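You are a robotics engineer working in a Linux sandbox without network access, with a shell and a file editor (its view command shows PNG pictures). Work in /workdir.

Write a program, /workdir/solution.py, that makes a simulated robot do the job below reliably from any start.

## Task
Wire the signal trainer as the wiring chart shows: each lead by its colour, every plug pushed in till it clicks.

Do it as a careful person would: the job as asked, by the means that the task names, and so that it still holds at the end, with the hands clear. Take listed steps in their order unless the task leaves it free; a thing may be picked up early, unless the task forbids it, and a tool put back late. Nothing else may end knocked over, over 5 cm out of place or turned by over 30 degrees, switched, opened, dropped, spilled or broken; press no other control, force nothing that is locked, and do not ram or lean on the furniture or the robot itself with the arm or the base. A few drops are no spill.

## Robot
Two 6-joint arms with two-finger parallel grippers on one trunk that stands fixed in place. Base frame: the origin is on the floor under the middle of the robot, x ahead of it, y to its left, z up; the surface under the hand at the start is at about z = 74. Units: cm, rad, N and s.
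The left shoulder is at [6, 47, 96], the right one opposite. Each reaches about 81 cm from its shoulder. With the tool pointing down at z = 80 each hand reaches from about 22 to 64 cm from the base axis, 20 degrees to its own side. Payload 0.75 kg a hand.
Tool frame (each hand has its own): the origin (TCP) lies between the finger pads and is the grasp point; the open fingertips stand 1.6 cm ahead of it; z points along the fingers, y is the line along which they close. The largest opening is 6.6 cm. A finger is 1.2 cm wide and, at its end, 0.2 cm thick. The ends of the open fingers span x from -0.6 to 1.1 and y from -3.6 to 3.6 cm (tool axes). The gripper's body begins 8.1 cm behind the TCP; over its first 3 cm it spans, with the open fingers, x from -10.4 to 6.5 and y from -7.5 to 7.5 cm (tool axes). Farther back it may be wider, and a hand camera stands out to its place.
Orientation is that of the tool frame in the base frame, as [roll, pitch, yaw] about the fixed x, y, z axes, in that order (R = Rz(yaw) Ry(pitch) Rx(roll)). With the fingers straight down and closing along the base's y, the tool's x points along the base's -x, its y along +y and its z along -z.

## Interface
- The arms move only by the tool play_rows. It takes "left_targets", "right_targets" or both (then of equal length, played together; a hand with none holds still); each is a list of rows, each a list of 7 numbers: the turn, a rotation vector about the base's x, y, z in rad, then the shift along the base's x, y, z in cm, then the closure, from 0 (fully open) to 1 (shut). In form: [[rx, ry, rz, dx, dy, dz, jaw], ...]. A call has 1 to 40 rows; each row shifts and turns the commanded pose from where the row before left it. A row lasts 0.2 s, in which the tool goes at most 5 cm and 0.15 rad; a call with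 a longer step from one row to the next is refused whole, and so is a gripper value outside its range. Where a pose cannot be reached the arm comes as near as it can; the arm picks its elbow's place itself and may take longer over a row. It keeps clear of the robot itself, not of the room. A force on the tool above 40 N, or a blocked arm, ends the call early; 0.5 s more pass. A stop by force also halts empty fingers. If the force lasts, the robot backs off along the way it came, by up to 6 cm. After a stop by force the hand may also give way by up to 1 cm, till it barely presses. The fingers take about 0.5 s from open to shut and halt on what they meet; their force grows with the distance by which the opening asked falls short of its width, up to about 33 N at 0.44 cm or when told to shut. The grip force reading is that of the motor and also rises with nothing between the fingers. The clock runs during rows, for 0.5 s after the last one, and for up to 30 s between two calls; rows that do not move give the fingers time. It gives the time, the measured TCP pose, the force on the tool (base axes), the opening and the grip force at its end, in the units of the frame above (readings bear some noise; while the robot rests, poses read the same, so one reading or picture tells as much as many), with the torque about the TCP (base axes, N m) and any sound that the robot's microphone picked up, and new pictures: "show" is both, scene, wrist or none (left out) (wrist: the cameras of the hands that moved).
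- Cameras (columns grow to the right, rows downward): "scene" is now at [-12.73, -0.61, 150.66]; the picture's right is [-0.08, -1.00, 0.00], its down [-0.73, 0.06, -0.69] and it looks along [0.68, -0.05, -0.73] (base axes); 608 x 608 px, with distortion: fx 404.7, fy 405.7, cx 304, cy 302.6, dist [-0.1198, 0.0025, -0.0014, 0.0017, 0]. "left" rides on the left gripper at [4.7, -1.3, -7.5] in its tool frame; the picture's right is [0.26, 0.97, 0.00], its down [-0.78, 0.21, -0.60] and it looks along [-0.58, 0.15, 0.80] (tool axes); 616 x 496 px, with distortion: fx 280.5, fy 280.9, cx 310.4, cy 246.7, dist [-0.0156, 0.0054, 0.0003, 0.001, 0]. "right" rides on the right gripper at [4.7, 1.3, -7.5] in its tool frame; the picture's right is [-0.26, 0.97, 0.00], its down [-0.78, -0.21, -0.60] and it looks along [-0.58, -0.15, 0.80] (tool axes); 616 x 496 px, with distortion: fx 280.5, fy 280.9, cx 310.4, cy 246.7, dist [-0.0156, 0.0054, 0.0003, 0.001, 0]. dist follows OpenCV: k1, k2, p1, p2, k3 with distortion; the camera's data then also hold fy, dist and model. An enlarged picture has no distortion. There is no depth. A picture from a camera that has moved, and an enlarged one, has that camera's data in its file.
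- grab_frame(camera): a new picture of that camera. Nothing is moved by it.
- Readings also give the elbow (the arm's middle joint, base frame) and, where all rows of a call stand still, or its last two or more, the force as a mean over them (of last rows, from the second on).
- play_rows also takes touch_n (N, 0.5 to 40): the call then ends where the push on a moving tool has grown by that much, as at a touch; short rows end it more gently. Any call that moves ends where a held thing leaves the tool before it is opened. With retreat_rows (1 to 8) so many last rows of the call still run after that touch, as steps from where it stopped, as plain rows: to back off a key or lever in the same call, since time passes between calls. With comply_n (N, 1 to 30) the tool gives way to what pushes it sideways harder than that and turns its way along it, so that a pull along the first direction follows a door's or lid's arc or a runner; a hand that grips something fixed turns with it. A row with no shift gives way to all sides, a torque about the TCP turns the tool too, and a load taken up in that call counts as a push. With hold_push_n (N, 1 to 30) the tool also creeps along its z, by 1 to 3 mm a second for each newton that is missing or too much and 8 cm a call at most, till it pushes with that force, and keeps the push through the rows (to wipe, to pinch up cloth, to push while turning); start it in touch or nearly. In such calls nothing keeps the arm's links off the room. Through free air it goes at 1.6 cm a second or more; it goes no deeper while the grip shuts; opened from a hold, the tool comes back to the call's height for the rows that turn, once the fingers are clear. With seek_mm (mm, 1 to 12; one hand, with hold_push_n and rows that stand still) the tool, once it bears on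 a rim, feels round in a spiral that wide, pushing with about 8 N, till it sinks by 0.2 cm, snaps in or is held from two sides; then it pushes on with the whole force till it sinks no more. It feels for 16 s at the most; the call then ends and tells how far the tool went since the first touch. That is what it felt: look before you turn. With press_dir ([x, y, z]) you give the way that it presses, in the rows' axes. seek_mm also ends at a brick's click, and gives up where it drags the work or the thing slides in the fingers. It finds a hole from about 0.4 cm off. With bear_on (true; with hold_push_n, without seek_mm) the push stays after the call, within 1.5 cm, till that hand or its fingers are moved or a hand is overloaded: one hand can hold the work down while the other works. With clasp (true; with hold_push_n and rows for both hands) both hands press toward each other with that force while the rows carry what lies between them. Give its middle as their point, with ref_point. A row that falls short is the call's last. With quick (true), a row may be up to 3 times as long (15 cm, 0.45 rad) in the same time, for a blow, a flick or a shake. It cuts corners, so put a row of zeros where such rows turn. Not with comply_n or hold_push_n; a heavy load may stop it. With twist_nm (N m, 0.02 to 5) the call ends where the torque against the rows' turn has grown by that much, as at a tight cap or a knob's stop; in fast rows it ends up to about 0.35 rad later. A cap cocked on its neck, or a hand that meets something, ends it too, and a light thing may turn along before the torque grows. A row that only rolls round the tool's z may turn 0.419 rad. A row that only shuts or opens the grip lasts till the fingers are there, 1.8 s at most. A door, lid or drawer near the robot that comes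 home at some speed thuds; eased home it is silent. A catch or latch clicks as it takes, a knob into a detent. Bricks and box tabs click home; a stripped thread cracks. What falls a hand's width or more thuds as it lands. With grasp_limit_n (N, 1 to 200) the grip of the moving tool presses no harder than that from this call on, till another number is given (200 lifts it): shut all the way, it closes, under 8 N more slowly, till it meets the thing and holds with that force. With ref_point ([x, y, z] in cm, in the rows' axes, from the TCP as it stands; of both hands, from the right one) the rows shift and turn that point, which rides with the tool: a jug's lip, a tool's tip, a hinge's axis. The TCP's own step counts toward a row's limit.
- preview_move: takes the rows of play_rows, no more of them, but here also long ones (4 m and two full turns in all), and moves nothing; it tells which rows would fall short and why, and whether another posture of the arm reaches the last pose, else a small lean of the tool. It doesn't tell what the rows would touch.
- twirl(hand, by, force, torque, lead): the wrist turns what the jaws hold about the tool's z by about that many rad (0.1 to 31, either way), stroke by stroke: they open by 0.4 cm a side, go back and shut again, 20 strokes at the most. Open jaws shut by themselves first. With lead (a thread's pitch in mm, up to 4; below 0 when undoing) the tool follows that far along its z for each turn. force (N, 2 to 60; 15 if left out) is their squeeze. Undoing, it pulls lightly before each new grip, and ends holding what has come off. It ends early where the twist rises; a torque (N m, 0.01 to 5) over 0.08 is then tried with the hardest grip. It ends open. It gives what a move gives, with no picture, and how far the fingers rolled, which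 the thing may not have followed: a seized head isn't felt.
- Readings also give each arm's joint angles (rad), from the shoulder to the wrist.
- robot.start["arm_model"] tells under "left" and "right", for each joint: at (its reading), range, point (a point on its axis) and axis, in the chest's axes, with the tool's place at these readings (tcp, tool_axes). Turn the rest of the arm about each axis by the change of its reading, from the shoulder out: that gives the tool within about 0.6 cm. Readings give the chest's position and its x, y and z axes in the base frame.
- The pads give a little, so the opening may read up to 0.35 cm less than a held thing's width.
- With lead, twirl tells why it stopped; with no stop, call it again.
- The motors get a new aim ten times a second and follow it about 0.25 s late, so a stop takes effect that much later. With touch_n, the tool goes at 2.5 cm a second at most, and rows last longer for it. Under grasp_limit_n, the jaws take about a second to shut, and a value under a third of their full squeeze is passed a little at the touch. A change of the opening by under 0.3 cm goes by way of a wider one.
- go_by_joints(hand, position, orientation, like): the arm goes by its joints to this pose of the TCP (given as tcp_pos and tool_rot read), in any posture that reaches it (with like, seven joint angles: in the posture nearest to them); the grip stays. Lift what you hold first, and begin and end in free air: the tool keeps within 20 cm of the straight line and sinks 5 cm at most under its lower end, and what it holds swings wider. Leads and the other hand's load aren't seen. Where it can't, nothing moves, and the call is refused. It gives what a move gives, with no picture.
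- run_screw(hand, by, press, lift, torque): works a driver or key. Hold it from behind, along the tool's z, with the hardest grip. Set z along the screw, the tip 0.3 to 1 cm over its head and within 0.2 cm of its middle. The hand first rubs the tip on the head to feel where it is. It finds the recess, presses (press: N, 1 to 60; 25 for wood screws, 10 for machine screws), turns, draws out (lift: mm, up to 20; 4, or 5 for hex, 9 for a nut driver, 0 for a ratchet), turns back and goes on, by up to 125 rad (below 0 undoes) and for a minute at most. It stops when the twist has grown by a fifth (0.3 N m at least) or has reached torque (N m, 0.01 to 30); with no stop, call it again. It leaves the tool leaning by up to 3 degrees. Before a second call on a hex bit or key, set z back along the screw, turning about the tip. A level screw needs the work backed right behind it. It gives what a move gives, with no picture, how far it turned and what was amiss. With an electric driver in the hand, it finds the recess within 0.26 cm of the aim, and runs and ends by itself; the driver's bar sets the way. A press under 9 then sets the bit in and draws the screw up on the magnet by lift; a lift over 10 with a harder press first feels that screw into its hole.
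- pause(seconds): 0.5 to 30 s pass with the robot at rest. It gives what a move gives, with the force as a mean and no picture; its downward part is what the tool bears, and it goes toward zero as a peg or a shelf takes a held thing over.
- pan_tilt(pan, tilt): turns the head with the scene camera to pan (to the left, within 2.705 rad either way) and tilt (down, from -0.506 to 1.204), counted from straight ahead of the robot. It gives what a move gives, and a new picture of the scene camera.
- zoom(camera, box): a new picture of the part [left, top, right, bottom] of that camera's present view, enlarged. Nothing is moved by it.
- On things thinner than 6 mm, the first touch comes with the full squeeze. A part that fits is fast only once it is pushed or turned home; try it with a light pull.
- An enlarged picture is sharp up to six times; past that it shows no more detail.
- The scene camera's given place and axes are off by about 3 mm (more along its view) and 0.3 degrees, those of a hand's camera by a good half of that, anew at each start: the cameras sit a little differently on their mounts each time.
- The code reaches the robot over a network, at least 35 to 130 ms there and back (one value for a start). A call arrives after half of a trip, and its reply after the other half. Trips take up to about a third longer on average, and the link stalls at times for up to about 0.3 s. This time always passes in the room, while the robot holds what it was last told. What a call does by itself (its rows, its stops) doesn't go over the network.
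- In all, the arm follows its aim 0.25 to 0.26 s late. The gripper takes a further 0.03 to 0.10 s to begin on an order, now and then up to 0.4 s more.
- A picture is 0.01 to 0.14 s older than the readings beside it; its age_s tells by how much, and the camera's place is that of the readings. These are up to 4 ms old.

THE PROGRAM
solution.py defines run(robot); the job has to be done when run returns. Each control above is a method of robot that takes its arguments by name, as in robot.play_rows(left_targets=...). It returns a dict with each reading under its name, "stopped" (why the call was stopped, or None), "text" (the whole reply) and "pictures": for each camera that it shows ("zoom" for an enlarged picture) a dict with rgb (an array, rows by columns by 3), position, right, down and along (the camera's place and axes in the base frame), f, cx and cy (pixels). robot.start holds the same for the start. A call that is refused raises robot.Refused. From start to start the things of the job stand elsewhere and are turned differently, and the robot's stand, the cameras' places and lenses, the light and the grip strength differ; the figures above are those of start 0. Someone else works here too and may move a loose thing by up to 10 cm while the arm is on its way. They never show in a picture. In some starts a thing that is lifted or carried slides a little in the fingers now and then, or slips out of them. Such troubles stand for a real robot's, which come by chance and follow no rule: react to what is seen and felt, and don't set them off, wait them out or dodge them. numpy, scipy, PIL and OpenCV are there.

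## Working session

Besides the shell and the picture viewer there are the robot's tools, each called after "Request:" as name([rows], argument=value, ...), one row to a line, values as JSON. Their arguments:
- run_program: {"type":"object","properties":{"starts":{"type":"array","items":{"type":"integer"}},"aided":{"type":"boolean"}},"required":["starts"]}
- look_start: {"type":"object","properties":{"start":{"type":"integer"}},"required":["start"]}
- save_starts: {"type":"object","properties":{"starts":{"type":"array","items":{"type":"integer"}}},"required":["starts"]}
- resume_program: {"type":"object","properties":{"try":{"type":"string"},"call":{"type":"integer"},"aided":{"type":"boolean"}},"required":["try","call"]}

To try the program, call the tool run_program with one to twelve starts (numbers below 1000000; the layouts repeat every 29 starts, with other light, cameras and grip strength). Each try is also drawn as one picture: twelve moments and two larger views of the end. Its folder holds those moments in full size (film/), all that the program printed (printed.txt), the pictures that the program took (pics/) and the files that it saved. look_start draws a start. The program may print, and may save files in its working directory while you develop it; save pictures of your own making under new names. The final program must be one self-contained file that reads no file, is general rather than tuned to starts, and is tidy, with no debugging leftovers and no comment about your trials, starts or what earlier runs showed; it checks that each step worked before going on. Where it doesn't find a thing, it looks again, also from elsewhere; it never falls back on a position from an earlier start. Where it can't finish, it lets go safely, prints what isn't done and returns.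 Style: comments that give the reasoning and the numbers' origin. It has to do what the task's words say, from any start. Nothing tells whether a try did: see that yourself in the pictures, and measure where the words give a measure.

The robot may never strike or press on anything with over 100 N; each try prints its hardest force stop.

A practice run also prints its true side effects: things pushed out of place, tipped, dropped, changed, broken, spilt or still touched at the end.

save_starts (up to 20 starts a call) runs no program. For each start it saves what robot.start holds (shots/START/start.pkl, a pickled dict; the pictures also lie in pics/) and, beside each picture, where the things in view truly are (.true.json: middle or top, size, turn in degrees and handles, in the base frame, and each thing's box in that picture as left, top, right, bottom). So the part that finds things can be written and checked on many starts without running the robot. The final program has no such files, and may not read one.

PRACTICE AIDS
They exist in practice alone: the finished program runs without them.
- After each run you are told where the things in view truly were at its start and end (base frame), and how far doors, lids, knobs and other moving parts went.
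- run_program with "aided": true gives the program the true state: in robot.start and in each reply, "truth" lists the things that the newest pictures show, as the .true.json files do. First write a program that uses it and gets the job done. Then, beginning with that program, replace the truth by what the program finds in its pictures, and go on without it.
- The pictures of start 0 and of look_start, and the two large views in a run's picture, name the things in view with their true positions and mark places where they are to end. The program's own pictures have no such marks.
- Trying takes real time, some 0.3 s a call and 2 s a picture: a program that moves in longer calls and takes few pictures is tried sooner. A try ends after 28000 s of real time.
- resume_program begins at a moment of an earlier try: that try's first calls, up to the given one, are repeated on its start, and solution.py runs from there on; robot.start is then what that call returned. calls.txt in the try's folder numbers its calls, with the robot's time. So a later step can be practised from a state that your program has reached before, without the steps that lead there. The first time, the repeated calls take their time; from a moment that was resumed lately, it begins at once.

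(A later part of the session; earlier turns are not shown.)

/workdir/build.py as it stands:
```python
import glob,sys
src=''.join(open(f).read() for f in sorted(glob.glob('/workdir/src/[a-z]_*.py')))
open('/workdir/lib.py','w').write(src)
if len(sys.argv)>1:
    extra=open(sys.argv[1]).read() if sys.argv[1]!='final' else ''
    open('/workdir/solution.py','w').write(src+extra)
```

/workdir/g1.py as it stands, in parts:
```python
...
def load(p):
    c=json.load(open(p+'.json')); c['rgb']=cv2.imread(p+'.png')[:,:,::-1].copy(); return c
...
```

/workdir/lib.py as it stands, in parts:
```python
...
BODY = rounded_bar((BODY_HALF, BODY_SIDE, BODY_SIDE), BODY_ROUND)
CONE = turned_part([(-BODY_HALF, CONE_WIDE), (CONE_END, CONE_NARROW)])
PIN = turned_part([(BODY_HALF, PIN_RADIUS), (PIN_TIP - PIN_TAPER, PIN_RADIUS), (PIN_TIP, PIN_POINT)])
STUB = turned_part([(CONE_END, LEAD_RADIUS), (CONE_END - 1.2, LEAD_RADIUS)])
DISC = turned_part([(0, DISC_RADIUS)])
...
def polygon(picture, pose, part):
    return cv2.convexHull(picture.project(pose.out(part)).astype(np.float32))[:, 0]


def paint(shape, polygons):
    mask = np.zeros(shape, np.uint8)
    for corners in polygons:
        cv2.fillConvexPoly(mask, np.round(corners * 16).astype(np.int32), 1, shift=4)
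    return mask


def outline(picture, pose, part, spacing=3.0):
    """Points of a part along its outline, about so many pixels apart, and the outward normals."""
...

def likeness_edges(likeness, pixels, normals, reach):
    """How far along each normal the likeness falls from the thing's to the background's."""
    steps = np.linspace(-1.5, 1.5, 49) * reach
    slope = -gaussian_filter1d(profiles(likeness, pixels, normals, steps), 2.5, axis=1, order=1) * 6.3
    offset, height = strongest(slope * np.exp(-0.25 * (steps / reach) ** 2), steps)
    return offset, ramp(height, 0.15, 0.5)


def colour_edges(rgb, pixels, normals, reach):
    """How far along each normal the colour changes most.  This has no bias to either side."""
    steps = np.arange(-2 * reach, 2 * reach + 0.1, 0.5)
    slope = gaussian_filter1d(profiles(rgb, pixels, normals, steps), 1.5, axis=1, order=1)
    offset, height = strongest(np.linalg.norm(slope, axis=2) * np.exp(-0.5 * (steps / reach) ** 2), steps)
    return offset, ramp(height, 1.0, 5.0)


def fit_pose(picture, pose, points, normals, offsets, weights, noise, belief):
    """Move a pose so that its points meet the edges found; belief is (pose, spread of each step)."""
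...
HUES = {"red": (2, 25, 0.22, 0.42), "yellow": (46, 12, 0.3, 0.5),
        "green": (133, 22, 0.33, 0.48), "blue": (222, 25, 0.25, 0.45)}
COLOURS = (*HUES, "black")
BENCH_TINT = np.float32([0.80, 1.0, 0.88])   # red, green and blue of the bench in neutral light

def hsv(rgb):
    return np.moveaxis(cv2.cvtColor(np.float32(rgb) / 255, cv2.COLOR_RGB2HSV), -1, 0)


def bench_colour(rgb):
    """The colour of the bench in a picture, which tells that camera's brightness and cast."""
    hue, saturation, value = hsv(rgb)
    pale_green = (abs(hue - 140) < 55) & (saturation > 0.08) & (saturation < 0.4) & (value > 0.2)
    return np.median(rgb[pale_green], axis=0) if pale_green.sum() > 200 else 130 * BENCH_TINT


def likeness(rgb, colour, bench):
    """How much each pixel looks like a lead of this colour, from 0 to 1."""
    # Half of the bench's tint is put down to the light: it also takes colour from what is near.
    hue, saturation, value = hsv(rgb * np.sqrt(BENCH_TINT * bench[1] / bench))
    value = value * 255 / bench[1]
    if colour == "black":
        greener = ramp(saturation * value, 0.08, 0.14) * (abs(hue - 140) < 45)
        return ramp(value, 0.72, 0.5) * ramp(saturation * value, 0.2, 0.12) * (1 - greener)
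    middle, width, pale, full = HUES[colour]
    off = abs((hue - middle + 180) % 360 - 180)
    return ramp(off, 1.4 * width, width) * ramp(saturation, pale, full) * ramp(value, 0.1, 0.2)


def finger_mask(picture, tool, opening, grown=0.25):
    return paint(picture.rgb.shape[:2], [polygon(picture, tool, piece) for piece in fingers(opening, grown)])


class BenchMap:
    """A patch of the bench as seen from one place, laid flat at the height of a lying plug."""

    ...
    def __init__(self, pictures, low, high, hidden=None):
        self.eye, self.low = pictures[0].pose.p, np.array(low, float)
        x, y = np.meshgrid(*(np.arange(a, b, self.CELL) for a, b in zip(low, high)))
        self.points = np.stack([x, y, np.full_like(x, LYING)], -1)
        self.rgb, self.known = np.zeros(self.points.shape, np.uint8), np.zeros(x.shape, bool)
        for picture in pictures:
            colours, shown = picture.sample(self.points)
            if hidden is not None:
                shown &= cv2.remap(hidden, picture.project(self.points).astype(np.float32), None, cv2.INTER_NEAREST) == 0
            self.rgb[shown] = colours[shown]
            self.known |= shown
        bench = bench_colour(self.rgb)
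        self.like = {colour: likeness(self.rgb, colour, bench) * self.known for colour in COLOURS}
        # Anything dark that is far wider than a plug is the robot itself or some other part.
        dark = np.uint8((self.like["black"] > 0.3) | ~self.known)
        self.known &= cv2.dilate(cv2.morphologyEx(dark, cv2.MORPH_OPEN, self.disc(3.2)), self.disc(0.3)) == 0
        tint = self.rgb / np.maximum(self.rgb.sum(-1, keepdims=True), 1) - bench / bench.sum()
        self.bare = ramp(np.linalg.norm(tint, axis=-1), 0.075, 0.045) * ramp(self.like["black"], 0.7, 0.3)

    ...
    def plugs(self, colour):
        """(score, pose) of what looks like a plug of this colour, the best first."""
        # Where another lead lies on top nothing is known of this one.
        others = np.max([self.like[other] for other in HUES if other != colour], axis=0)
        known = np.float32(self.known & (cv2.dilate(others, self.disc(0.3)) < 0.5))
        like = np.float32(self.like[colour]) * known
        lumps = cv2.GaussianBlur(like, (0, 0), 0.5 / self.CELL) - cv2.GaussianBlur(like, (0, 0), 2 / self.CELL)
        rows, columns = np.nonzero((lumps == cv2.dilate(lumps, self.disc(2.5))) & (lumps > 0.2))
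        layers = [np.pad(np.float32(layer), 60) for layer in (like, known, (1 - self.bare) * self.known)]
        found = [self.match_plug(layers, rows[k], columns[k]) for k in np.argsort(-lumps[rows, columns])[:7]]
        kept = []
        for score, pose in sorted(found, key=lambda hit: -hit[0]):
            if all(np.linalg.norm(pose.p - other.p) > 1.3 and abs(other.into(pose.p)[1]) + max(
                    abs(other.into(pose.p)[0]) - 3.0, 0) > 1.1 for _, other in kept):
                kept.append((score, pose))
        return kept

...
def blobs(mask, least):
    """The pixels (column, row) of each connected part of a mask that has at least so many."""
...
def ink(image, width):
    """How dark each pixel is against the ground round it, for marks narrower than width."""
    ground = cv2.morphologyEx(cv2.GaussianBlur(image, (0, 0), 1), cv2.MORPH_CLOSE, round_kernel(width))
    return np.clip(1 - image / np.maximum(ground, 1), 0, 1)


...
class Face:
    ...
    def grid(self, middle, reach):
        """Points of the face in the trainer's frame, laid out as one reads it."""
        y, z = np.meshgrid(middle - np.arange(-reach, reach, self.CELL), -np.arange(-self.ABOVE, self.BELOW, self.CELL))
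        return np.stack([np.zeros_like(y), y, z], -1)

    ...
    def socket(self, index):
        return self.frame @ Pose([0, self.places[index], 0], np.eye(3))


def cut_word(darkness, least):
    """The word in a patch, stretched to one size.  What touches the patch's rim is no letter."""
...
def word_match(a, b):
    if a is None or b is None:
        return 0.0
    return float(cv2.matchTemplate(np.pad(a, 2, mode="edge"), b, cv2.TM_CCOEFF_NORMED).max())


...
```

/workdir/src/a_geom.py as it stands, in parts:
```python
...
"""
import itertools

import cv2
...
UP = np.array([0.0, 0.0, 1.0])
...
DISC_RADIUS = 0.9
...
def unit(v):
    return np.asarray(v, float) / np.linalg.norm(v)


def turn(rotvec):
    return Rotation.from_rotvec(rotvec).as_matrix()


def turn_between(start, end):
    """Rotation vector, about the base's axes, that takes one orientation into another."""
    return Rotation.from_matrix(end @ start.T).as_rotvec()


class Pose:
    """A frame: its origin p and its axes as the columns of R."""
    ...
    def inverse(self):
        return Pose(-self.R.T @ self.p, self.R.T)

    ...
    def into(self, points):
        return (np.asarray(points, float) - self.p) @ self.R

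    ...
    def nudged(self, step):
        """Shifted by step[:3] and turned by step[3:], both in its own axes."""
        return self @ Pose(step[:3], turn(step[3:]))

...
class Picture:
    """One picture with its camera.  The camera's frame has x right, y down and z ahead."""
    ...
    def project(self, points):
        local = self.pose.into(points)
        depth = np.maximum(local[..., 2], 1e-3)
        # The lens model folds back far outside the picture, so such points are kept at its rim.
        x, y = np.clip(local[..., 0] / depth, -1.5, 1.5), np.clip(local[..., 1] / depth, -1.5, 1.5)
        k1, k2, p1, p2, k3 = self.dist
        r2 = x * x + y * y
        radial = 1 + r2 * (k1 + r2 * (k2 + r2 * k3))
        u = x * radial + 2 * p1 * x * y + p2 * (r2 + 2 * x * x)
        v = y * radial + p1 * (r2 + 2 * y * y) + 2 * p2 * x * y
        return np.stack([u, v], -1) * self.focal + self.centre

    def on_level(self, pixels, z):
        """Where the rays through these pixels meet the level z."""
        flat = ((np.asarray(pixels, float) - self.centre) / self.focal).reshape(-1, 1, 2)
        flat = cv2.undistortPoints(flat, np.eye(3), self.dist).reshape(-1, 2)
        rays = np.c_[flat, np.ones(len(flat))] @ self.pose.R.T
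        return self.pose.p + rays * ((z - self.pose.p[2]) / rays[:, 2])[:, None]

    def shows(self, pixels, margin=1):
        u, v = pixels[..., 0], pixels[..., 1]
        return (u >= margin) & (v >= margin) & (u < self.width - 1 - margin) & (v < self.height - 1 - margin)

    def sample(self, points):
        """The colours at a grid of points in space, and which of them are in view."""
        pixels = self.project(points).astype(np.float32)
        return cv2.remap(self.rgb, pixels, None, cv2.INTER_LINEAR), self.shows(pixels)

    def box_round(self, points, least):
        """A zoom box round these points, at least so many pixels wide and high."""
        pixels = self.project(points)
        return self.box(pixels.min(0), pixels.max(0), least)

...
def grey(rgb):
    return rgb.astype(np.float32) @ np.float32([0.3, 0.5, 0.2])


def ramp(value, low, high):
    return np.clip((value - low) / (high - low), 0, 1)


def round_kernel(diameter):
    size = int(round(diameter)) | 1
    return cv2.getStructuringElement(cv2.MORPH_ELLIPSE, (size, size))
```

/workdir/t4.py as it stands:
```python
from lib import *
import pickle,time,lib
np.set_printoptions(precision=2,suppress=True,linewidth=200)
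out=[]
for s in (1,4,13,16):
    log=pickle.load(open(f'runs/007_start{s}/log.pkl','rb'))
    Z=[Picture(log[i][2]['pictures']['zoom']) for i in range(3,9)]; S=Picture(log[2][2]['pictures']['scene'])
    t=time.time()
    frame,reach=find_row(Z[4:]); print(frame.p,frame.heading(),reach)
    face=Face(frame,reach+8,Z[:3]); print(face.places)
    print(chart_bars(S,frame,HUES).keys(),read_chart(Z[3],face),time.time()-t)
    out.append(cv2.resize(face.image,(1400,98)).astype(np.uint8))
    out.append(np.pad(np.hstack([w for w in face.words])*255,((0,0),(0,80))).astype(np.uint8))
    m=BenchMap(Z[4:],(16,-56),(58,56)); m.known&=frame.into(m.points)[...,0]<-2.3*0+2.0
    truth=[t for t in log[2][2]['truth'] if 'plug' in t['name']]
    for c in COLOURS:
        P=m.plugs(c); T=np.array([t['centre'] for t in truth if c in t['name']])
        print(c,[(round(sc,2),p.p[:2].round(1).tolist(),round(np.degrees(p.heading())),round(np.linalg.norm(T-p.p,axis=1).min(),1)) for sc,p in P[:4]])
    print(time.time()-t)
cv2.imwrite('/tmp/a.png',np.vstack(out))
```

View /tmp/a.png

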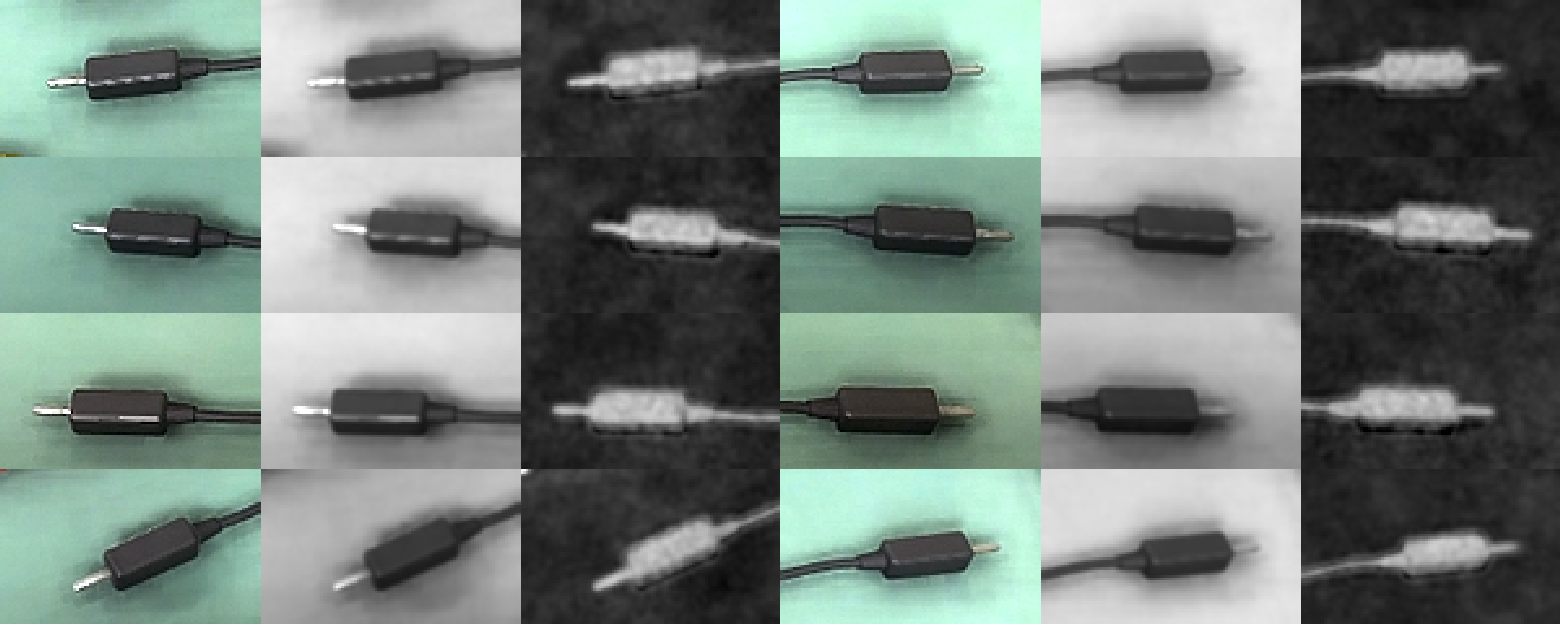

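```bash
cd /workdir && python3 - <<'EOF'
s=open('/workdir/src/a_geom.py').read()
old=s[s.index("        # The lens model folds back"):s.index("    def on_level")]
new='''        x, y = np.clip(local[..., 0] / depth, -20, 20), np.clip(local[..., 1] / depth, -20, 20)
        k1, k2, p1, p2, k3 = self.dist
        r2 = np.minimum(x * x + y * y, 2.0)      # farther out than any corner, the lens model folds back
        radial = 1 + r2 * (k1 + r2 * (k2 + r2 * k3))
        u = x * radial + 2 * p1 * x * y + p2 * (r2 + 2 * x * x)
        v = y * radial + p1 * (r2 + 2 * y * y) + 2 * p2 * x * y
        return np.stack([u, v], -1) * self.focal + self.centre

    def rays(self, pixels):
        flat = ((np.asarray(pixels, float) - self.centre) / self.focal).reshape(-1, 1, 2)
        flat = cv2.undistortPoints(flat, np.eye(3), self.dist).reshape(-1, 2)
        return np.c_[flat, np.ones(len(flat))] @ self.pose.R.T

    def scale(self, point):
        """Pixels to a cm at a point."""
        return self.focal[0] / max(self.pose.into(point)[2], 1.0)

'''
s=s.replace(old,new)
old=s[s.index("        flat = ((np.asarray(pixels, float) - self.centre) / self.focal).reshape(-1, 1, 2)\n        flat = cv2.undistortPoints(flat, np.eye(3), self.dist).reshape(-1, 2)\n        rays ="):s.index("        return self.pose.p + rays")]
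s=s.replace(old,"        rays = self.rays(pixels)\n")
s=s.replace("import itertools\n","import copy\nimport itertools\nfrom collections import namedtuple\n")
open('/workdir/src/a_geom.py','w').write(s)

s=open('/workdir/src/c_bench.py').read()
old=s[s.index("def likeness"):s.index("def finger_mask")]
new='''def likeness(rgb, colour, bench):
    """How much each pixel looks like a lead of this colour, or like a pin's "metal", from 0 to 1."""
    if colour in HUES:
        # Half of the bench's tint is put down to the light; the rest may be sheen on the bench.
        hue, saturation, value = hsv(rgb * np.sqrt(BENCH_TINT * bench[1] / bench))
        middle, width, pale, full = HUES[colour]
        off = abs((hue - middle + 180) % 360 - 180)
        return ramp(off, 1.4 * width, width) * ramp(saturation, pale, full) * ramp(value * 255 / bench[1], 0.1, 0.2)
    # Shade keeps the bench's green, while black plastic and metal lack it.
    ratio = np.float32(rgb / bench)
    red, green, blue = np.moveaxis(ratio, -1, 0)
    neutral = ramp((0.7 * red + 0.3 * blue - green) / (green + 0.15), 0.04, 0.11)
    neutral *= ramp(np.ptp(ratio, axis=-1) / (ratio.max(-1) + 0.15), 0.42, 0.3)
    if colour == "metal":
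        return neutral
    return np.maximum(neutral * ramp(green, 0.9, 0.7), ramp(ratio.max(-1), 0.25, 0.15))


'''
s=s.replace(old,new).replace("[0.80, 1.0, 0.88]","[0.77, 1.0, 0.88]")
old=s[s.index("        self.rgb, self.known = np.zeros"):s.index("        # Anything dark")]
new='''        self.rgb, self.known = np.zeros(self.points.shape, np.float32), np.zeros(x.shape, bool)
        bench = bench_colour(pictures[0].rgb)
        for picture in pictures:
            colours, shown = picture.sample(self.points)
            if hidden is not None:
                shown &= cv2.remap(hidden, np.float32(picture.project(self.points)), None, cv2.INTER_NEAREST) == 0
            self.rgb[shown] = colours[shown] * bench / bench_colour(picture.rgb)
            self.known |= shown
        self.like = {colour: likeness(self.rgb, colour, bench) * self.known for colour in COLOURS}
'''
s=s.replace(old,new)
s=s.replace("(lumps > 0.2))","(lumps > 0.25))")
open('/workdir/src/c_bench.py','w').write(s)
EOF
cat > src/e_near.py <<'EOF'


# ---------------------------------------------------------------- close views from a hand

def free_outline(picture, pose, part, hidden, others=()):
    """The outline of a part where it is in view and clear of what is hidden and of other parts."""
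    points, normals = outline(picture, pose, part)
    pixels = picture.project(pose.out(points))
    covered = cv2.dilate(paint(hidden.shape, [polygon(picture, pose, other) for other in others]), round_kernel(5))
    free = picture.shows(pixels, 4)
    column, row = np.round(pixels[free]).astype(int).T
    free[free] = (hidden | covered)[row, column] == 0
    return points[free], normals[free], pixels[free]


def fit_parts(picture, pose, belief, parts, hidden, reaches):
    """Fit a pose to the edges of its parts, given as (points, likeness, parts that cover it).

    Edges in the likeness draw it in, over these reaches in cm; then those in the colours, which
    are sharper, settle it.  It also gives the share of the outline that lies on an edge."""
    share = 0.0
    for reach in (*reaches, 0, 0):
        found = []
        span = max(reach * picture.scale(pose.p), 3.0)
        for part, like, others in parts:
            points, normals, pixels = free_outline(picture, pose, part, hidden, others)
            if len(points):
                offsets, weights = likeness_edges(like, pixels, normals, span)
                if reach == 0:
                    offsets, sharp = colour_edges(picture.rgb, pixels, normals, 2.0)
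                    weights = weights * sharp
                found.append((points, normals, offsets, weights))
        if not found:
            return pose, 0.0
        points, normals, offsets, weights = map(np.concatenate, zip(*found))
        pose, misses = fit_pose(picture, pose, points, normals, offsets, weights, span / 3 if reach else 0.5, belief)
        share = np.sum((abs(misses) < 1.5) & (weights > 0.3)) / max(len(weights), 20)
    return pose, share


def fit_plug(picture, colour, pose, spread, hidden, reaches=(0.6, 0.3, 0.15, 0.08)):
    bench = bench_colour(picture.rgb)
    like, metal = (likeness(picture.rgb, name, bench) for name in (colour, "metal"))
    parts = [(BODY, like, (CONE, PIN)), (CONE, like, (BODY, STUB)), (PIN, metal, (BODY,))]
    return fit_parts(picture, pose, (pose, spread), parts, hidden, reaches)


def fit_disc(picture, pose, spread, hidden, reaches=(0.4, 0.2, 0.1)):
    dark = ramp(ink(grey(picture.rgb), 1.6 * picture.scale(pose.p)), 0.15, 0.55)
    return fit_parts(picture, pose, (pose, spread), [(DISC, dark, ())], hidden, reaches)


def find_socket(picture, face, index, hidden):
    """A socket's pose as a hand's camera sees it.  It is known by the label over it."""
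    expected = face.socket(index)
    scale = picture.scale(expected.p)
    discs = []
    for pixels in blobs((ink(grey(picture.rgb), 1.6 * scale) > 0.35) & (hidden == 0), 0.3 * scale ** 2):
        rays = picture.rays(pixels) @ expected.R
        if rays[:, 0].min() < 0.05:
            continue
        # On a face 1 cm from the camera the disc would be this small, which gives its distance.
        flat = rays / rays[:, :1]
        _, wide, high = flat.std(0)
        pose = Pose(picture.pose.p + expected.R @ flat.mean(0) * DISC_RADIUS / 2 / wide, expected.R)
        if 0.55 < high / wide < 1.8 and np.all(abs(expected.into(pose.p)) < 4.5):
            discs.append(pose)
    for pose in sorted(discs, key=lambda pose: abs(expected.into(pose.p)[1])):
        pose, share = fit_disc(picture, pose, [1, 1, 1, 0.01, 0.07, 0.07], hidden, (0.2, 0.1))
        colours, _ = picture.sample(pose.out(face.grid(0, 2.2)))
        word = cut_word(ink(grey(colours), 2.4 / face.CELL)[:int((face.ABOVE - 1.0) / face.CELL)], 25)
        match = [word_match(word, label) for label in face.words]
        if share > 0.6 and np.argmax(match) == index and max(match) > 0.55:
            return pose
    return None
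EOF
cat > src/f_arm.py <<'EOF'


# ---------------------------------------------------------------- the arms

WIDEST = 6.6
# How far waist, shoulder and elbow trail their command before they move, measured in small steps.
PLAY = np.array([0.003, 0.014, 0.006])
Posture = namedtuple("Posture", "angles axes pivots stretch bend droop roll")


class Setback(Exception):
    """A step did not work; the job looks again and goes on from what it sees."""


class Link:
    """The robot, with its newest readings."""

    def __init__(self, robot):
        self.robot, self.state = robot, dict(robot.start)

    def call(self, name, **arguments):
        reply = getattr(self.robot, name)(**arguments)
        self.state.update(reply)
        return reply

    def look(self, camera):
        return Picture(self.call("grab_frame", camera=camera)["pictures"][camera])

    def zoom(self, camera, box):
        return Picture(self.call("zoom", camera=camera, box=box)["pictures"]["zoom"])


class Arm:
    def __init__(self, link, side):
        self.link, self.side, self.outward = link, side, 1 if side == "left" else -1
        start = link.state
        model = start["arm_model"][side]
        chest = Pose(start["chest position"], np.array(start["chest axes"]).T)
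        shoulder, elbow, wrist, tcp = chest.out([*np.array(model["point"])[[1, 3, 5]], model["tcp"]])
        self.shoulder = shoulder
        self.upper, self.fore, self.hand = np.linalg.norm([elbow - shoulder, wrist - elbow, tcp - wrist], axis=1)
        self.lens = Picture(start["pictures"][side])
        self.mount = self.pose.inverse() @ self.lens.pose
        self.asked = WIDEST
        self.slack = np.zeros(3)     # how far the command leads the first three joints

    @property
    def pose(self):
        state = self.link.state
        return Pose(state[f"{self.side}_tcp_pos"], Rotation.from_euler("xyz", state[f"{self.side}_tool_rot"]).as_matrix())

    @property
    def opening(self):
        return self.link.state[f"{self.side}_opening"]

    def posture(self, pose):
        """How the arm stands, elbow up, with its tool at a pose."""
        tool = pose.R[:, 2]
        span = pose.p - self.hand * tool - self.shoulder
        stretch = np.linalg.norm(span)
        ahead = unit(span * [1, 1, 0])
        across = np.array([ahead[1], -ahead[0], 0])
        rise = np.arcsin(span[2] / stretch)
        upper, fore = (rise + sign * np.arccos(np.clip((a * a + stretch ** 2 - b * b) / (2 * a * stretch), -1, 1))
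                       for sign, a, b in ((1, self.upper, self.fore), (-1, self.fore, self.upper)))
        elbow = self.shoulder + self.upper * (np.cos(upper) * ahead + np.sin(upper) * UP)
        forearm, under = np.cos(fore) * ahead + np.sin(fore) * UP, np.sin(fore) * ahead - np.cos(fore) * UP
        return Posture(angles=np.array([np.arctan2(ahead[1], ahead[0]), upper, fore - upper]),
                       axes=np.array([UP, across, across]), pivots=np.array([self.shoulder, self.shoulder, elbow]),
                       stretch=stretch, bend=np.arccos(np.clip(tool @ forearm, -1, 1)), droop=tool @ under,
                       roll=np.arctan2(-forearm @ pose.R[:, 1], forearm @ pose.R[:, 0]) if False else
                       np.arctan2(forearm @ pose.R[:, 1], -forearm @ pose.R[:, 0]))

    def strain(self, pose):
        """0 for an easy pose, 1 at the limit of what the arm is asked to do.

        The limits leave room for what the hand's camera corrects: the wrist reaches 60.6 cm, bends
        by 2.2, rolls by 3.05 either way, and flips over where it is straight."""
        posture = self.posture(pose)
        return max(0, (posture.stretch - 49) / 7.5, (30 - posture.stretch) / 8, (0.5 - posture.droop) / 0.33,
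                   (posture.bend - 1.8) / 0.28, (abs(posture.roll) - 2.55) / 0.33)

    def way(self, start, goal, speed):
        """Poses, a row apart, along a straight line; the hand rolls the way that its joint allows."""
        axis = np.cross(start.R[:, 2], goal.R[:, 2])
        swing = axis / max(np.linalg.norm(axis), 1e-9) * np.arctan2(np.linalg.norm(axis), start.R[:, 2] @ goal.R[:, 2])

        def at(part, twist):
            return Pose(start.p + part * (goal.p - start.p), turn(part * swing) @ start.R @ turn(part * twist * UP))

        rolls = np.unwrap([self.posture(at(part, 0)).roll for part in np.linspace(0, 1, 7)])
        twist = self.posture(goal).roll - rolls[-1]
        rows = max(np.linalg.norm(goal.p - start.p) / speed, np.hypot(np.linalg.norm(swing), twist) / 0.13)
        # Long ways begin and end with half steps, so that the soft joints do not swing past.
        steps = np.r_[0.5, np.ones(int(rows)), 0.5] if rows > 1 else np.ones(1)
        return [at(part, twist) for part in np.cumsum(steps) / steps.sum()]

    def rows(self, goals, speed):
        """The rows through these poses, and the turn of the first three joints that ends them."""
        poses = [self.pose]
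        for goal in goals:
            poses += self.way(poses[-1], goal, speed)
        rows = np.array([[*turn_between(a.R, b.R), *(b.p - a.p)] for a, b in zip(poses, poses[1:])])
        end = self.posture(poses[-1])
        last = end.angles - self.posture(poses[max(len(poses) - 6, 0)]).angles
        # A joint has to be led by its play before it follows, so that much is added to the way.
        extra = np.where(abs(last) > 0.001, PLAY * np.sign(last) - self.slack, 0)
        lead = np.r_[extra @ end.axes, extra @ np.cross(end.axes, poses[-1].p - end.pivots)]
        rows[:5] += lead / min(len(rows), 5)
        return rows, last, extra

    def move(self, *goals, opening=None, speed=4.0, **options):
        """Go through these poses; speed is in cm a row.  It gives the last reply."""
        if opening is not None:
            self.asked = opening
        before = self.posture(self.pose).angles
        rows, last, extra = self.rows(goals, speed)
        for first in range(0, len(rows), 40):
            reply = self.play(rows[first:first + 40], **options)
        now = self.posture(self.pose).angles
        if len(rows) > 5:
            self.slack = np.where(abs(last) > 0.003, PLAY * np.sign(last), self.slack + extra)
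        else:
            went = now - before
            self.slack = np.where(abs(went) > 0.002, PLAY * np.sign(went), np.clip(self.slack + extra + last - went, -PLAY, PLAY))
        return reply

    def play(self, rows, **options):
        jaw = 1 - self.asked / WIDEST
        reply = self.link.call("play_rows", **{f"{self.side}_targets": [[*map(float, row), jaw] for row in rows]}, **options)
        if reply["stopped"]:
            raise Setback(f"the {self.side} hand was stopped: {reply['stopped']}")
        return reply

    def settle(self, goal, within=0.15, speed=1.5):
        """Go to a pose nearby, and make up for what the soft joints fell short of."""
        for _ in range(3):
            self.move(goal, speed=speed)
            if np.linalg.norm(self.pose.p - goal.p) < within:
                break

    def grip(self, opening):
        self.asked = opening
        self.play(np.zeros((1, 6)))

    def view(self, points, least):
        """An enlarged picture of the hand's camera that holds these points."""
        lens = copy.copy(self.lens)
        lens.pose = self.pose @ self.mount
        return self.link.zoom(self.side, lens.box_round(points, least * np.array([1, lens.height / lens.width])))

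    def hides(self, picture):
        """What the fingers cover in a picture of this hand's camera."""
        return finger_mask(picture, self.pose, self.opening)
EOF
python3 - <<'EOF'
s=open('/workdir/src/f_arm.py').read()
s=s.replace("""roll=np.arctan2(-forearm @ pose.R[:, 1], forearm @ pose.R[:, 0]) if False else
                       np.arctan2(forearm""","roll=np.arctan2(forearm")
open('/workdir/src/f_arm.py','w').write(s)
EOF
python3 build.py && cat > t7.py <<'EOF'
from lib import *
import pickle
np.set_printoptions(precision=3,suppress=True,linewidth=200)
log=pickle.load(open('runs/009_start0/log.pkl','rb'))
class R: start=log[0][2]
link=Link(R); A=Arm(link,'left'); B=Arm(link,'right')
for i in (0,2,6,11,13):
    link.state.update(log[i][2])
    for a in (A,B):
        p=a.posture(a.pose); print(link.state[a.side+'_joint angles'],p.angles,round(p.stretch,1),round(p.bend,3),round(p.droop,2),round(p.roll,3),p.pivots[2],link.state[a.side+'_elbow'],round(a.strain(a.pose),2))
print(A.posture(A.pose.nudged(np.array([0,0,0,0,0,-.1]))).roll)
out=[]
for i,k in ((2,'left'),(13,'left'),(14,'zoom')):
    link.state.update(log[i][2]); pic=Picture(log[i][2]['pictures'][k]); m=A.hides(pic)
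    im=pic.rgb[:496,:,::-1].copy(); im[...,2]=np.where(m[:496],np.minimum(im[...,2].astype(int)+70,255),im[...,2]); out.append(im)
cv2.imwrite('/tmp/a.png',np.hstack(out))
EOF
python3 t7.py && python3 t4.py 2>&1 | sed 's/np.float64//g; s/np.int64//g' | grep -E "^black|^yellow|dict_k" ; python3 t7.py >/dev/null
```

```text
[0.895, 0.234, 0.0, 1.281, 0.0, 1.644, 0.892] [-0.896  1.142 -1.085] 51.9 1.643 1.0 -0.893 [ 13.947  37.044 123.799] [13.84, 37.13, 123.78] 0.38
[0.874, 0.11, 0.0, 1.325, 0.0, 1.726, 0.871] [ 0.874  1.266 -1.128] 51.2 1.725 0.99 0.871 [ 11.895 -39.972 125.16 ] [12.15, -39.78, 125.18] 0.29
[0.974, 0.77, 0.0, 1.175, -0.239, 1.63, -0.552] [-0.974  0.606 -0.98 ] 53.5 1.629 0.97 0.551 [ 20.122  26.183 113.404] [19.88, 26.27, 113.31] 0.59
[0.332, -0.298, 0.0, 1.773, 0.003, 1.684, 0.33] [ 0.331  1.674 -1.578] 42.7 1.683 0.99 0.33 [  3.007 -48.048 126.408] [2.95, -48.09, 126.36] 0
[0.988, 0.944, 0.0, 1.166, -0.265, 1.47, -0.494] [-0.987  0.43  -0.97 ] 53.6 1.47 0.96 0.494 [ 21.331  23.786 108.726] [21.24, 23.73, 108.94] 0.61
[0.332, -0.3, 0.0, 1.775, 0.003, 1.684, 0.328] [ 0.332  1.675 -1.579] 42.7 1.684 0.99 0.329 [  2.986 -48.059 126.406] [2.95, -48.09, 126.36] 0
[0.653, 0.426, 0.0, 1.894, -0.536, 0.534, -2.061] [-0.652  0.95  -1.699] 40.0 0.535 0.44 2.061 [ 20.135  36.18  120.865] [20.13, 36.33, 120.96] 0.19
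[0.332, -0.3, 0.0, 1.775, 0.003, 1.682, 0.328] [ 0.331  1.676 -1.58 ] 42.6 1.682 0.99 0.329 [  2.963 -48.062 126.403] [2.95, -48.09, 126.36] 0
[0.62, 0.571, 0.0, 1.852, -0.756, 0.405, -1.876] [-0.618  0.806 -1.658] 40.9 0.404 0.29 1.876 [ 23.256  34.705 118.053] [23.3, 34.54, 118.07] 0.65
[0.332, -0.3, 0.0, 1.775, 0.003, 1.682, 0.328] [ 0.331  1.676 -1.58 ] 42.6 1.682 0.99 0.329 [  2.963 -48.062 126.403] [2.95, -48.09, 126.36] 0
1.7761497058939815
dict_keys(['red', 'yellow', 'green', 'blue']) {'red': ((0), (4)), 'blue': ((1), (5)), 'yellow': ((2), (3)), 'green': ((6), (10)), 'black': ((8), (9))} 1.0379219055175781
yellow [(0.89, [27.9, 19.5], 80, (0.3)), (0.84, [23.6, -24.0], -100, (0.3)), (0.5, [53.0, -48.8], 10, (38.3)), (0.47, [54.1, -47.4], -100, (38.3))]
black [(0.72, [31.9, 14.4], 100, (0.3)), (0.71, [40.5, -28.2], -90, (0.3)), (0.39, [46.6, -45.4], -150, (18.2)), (0.36, [56.2, 13.0], -170, (24.7))]
dict_keys(['red', 'yellow', 'green', 'blue']) None 0.8229434490203857
yellow [(0.87, [26.1, -15.6], -90, (0.5)), (0.86, [22.8, 27.9], 90, (0.8)), (0.52, [53.1, -44.5], 10, (40.0)), (0.47, [54.0, -33.6], 90, (33.6))]
black [(0.77, [28.1, -24.9], -90, (0.6)), (0.7, [31.9, 18.8], 80, (0.7)), (0.39, [57.6, 17.8], 20, (26.1)), (0.32, [47.0, -40.9], 30, (25.3))]
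dict_keys(['red', 'yellow', 'green', 'blue']) None 0.760291337966919
yellow [(0.91, [22.4, -27.0], -90, (1.2)), (0.81, [21.1, 16.2], 90, (0.8)), (0.5, [51.6, -47.6], 10, (34.6)), (0.47, [52.5, -36.9], 90, (30.7))]
black [(0.81, [26.5, -28.8], -90, (1.1)), (0.76, [27.6, 14.8], 90, (0.8)), (0.44, [38.1, -44.1], 10, (18.2)), (0.4, [55.8, 13.2], -170, (27.5))]
dict_keys(['red', 'yellow', 'green', 'blue']) None 0.6995196342468262
yellow [(0.94, [26.2, -2.9], 90, (0.8)), (0.93, [27.8, -46.4], -90, (0.5)), (0.41, [52.4, -47.4], -10, (24.4)), (0.38, [53.4, -48.8], 90, (25.5))]
black [(0.74, [30.9, 1.1], 120, (0.6)), (0.69, [43.2, -40.4], -80, (0.5)), (0.63, [49.0, -55.6], 0, (16.7)), (0.56, [40.2, -56.1], -20, (16.5))]
```

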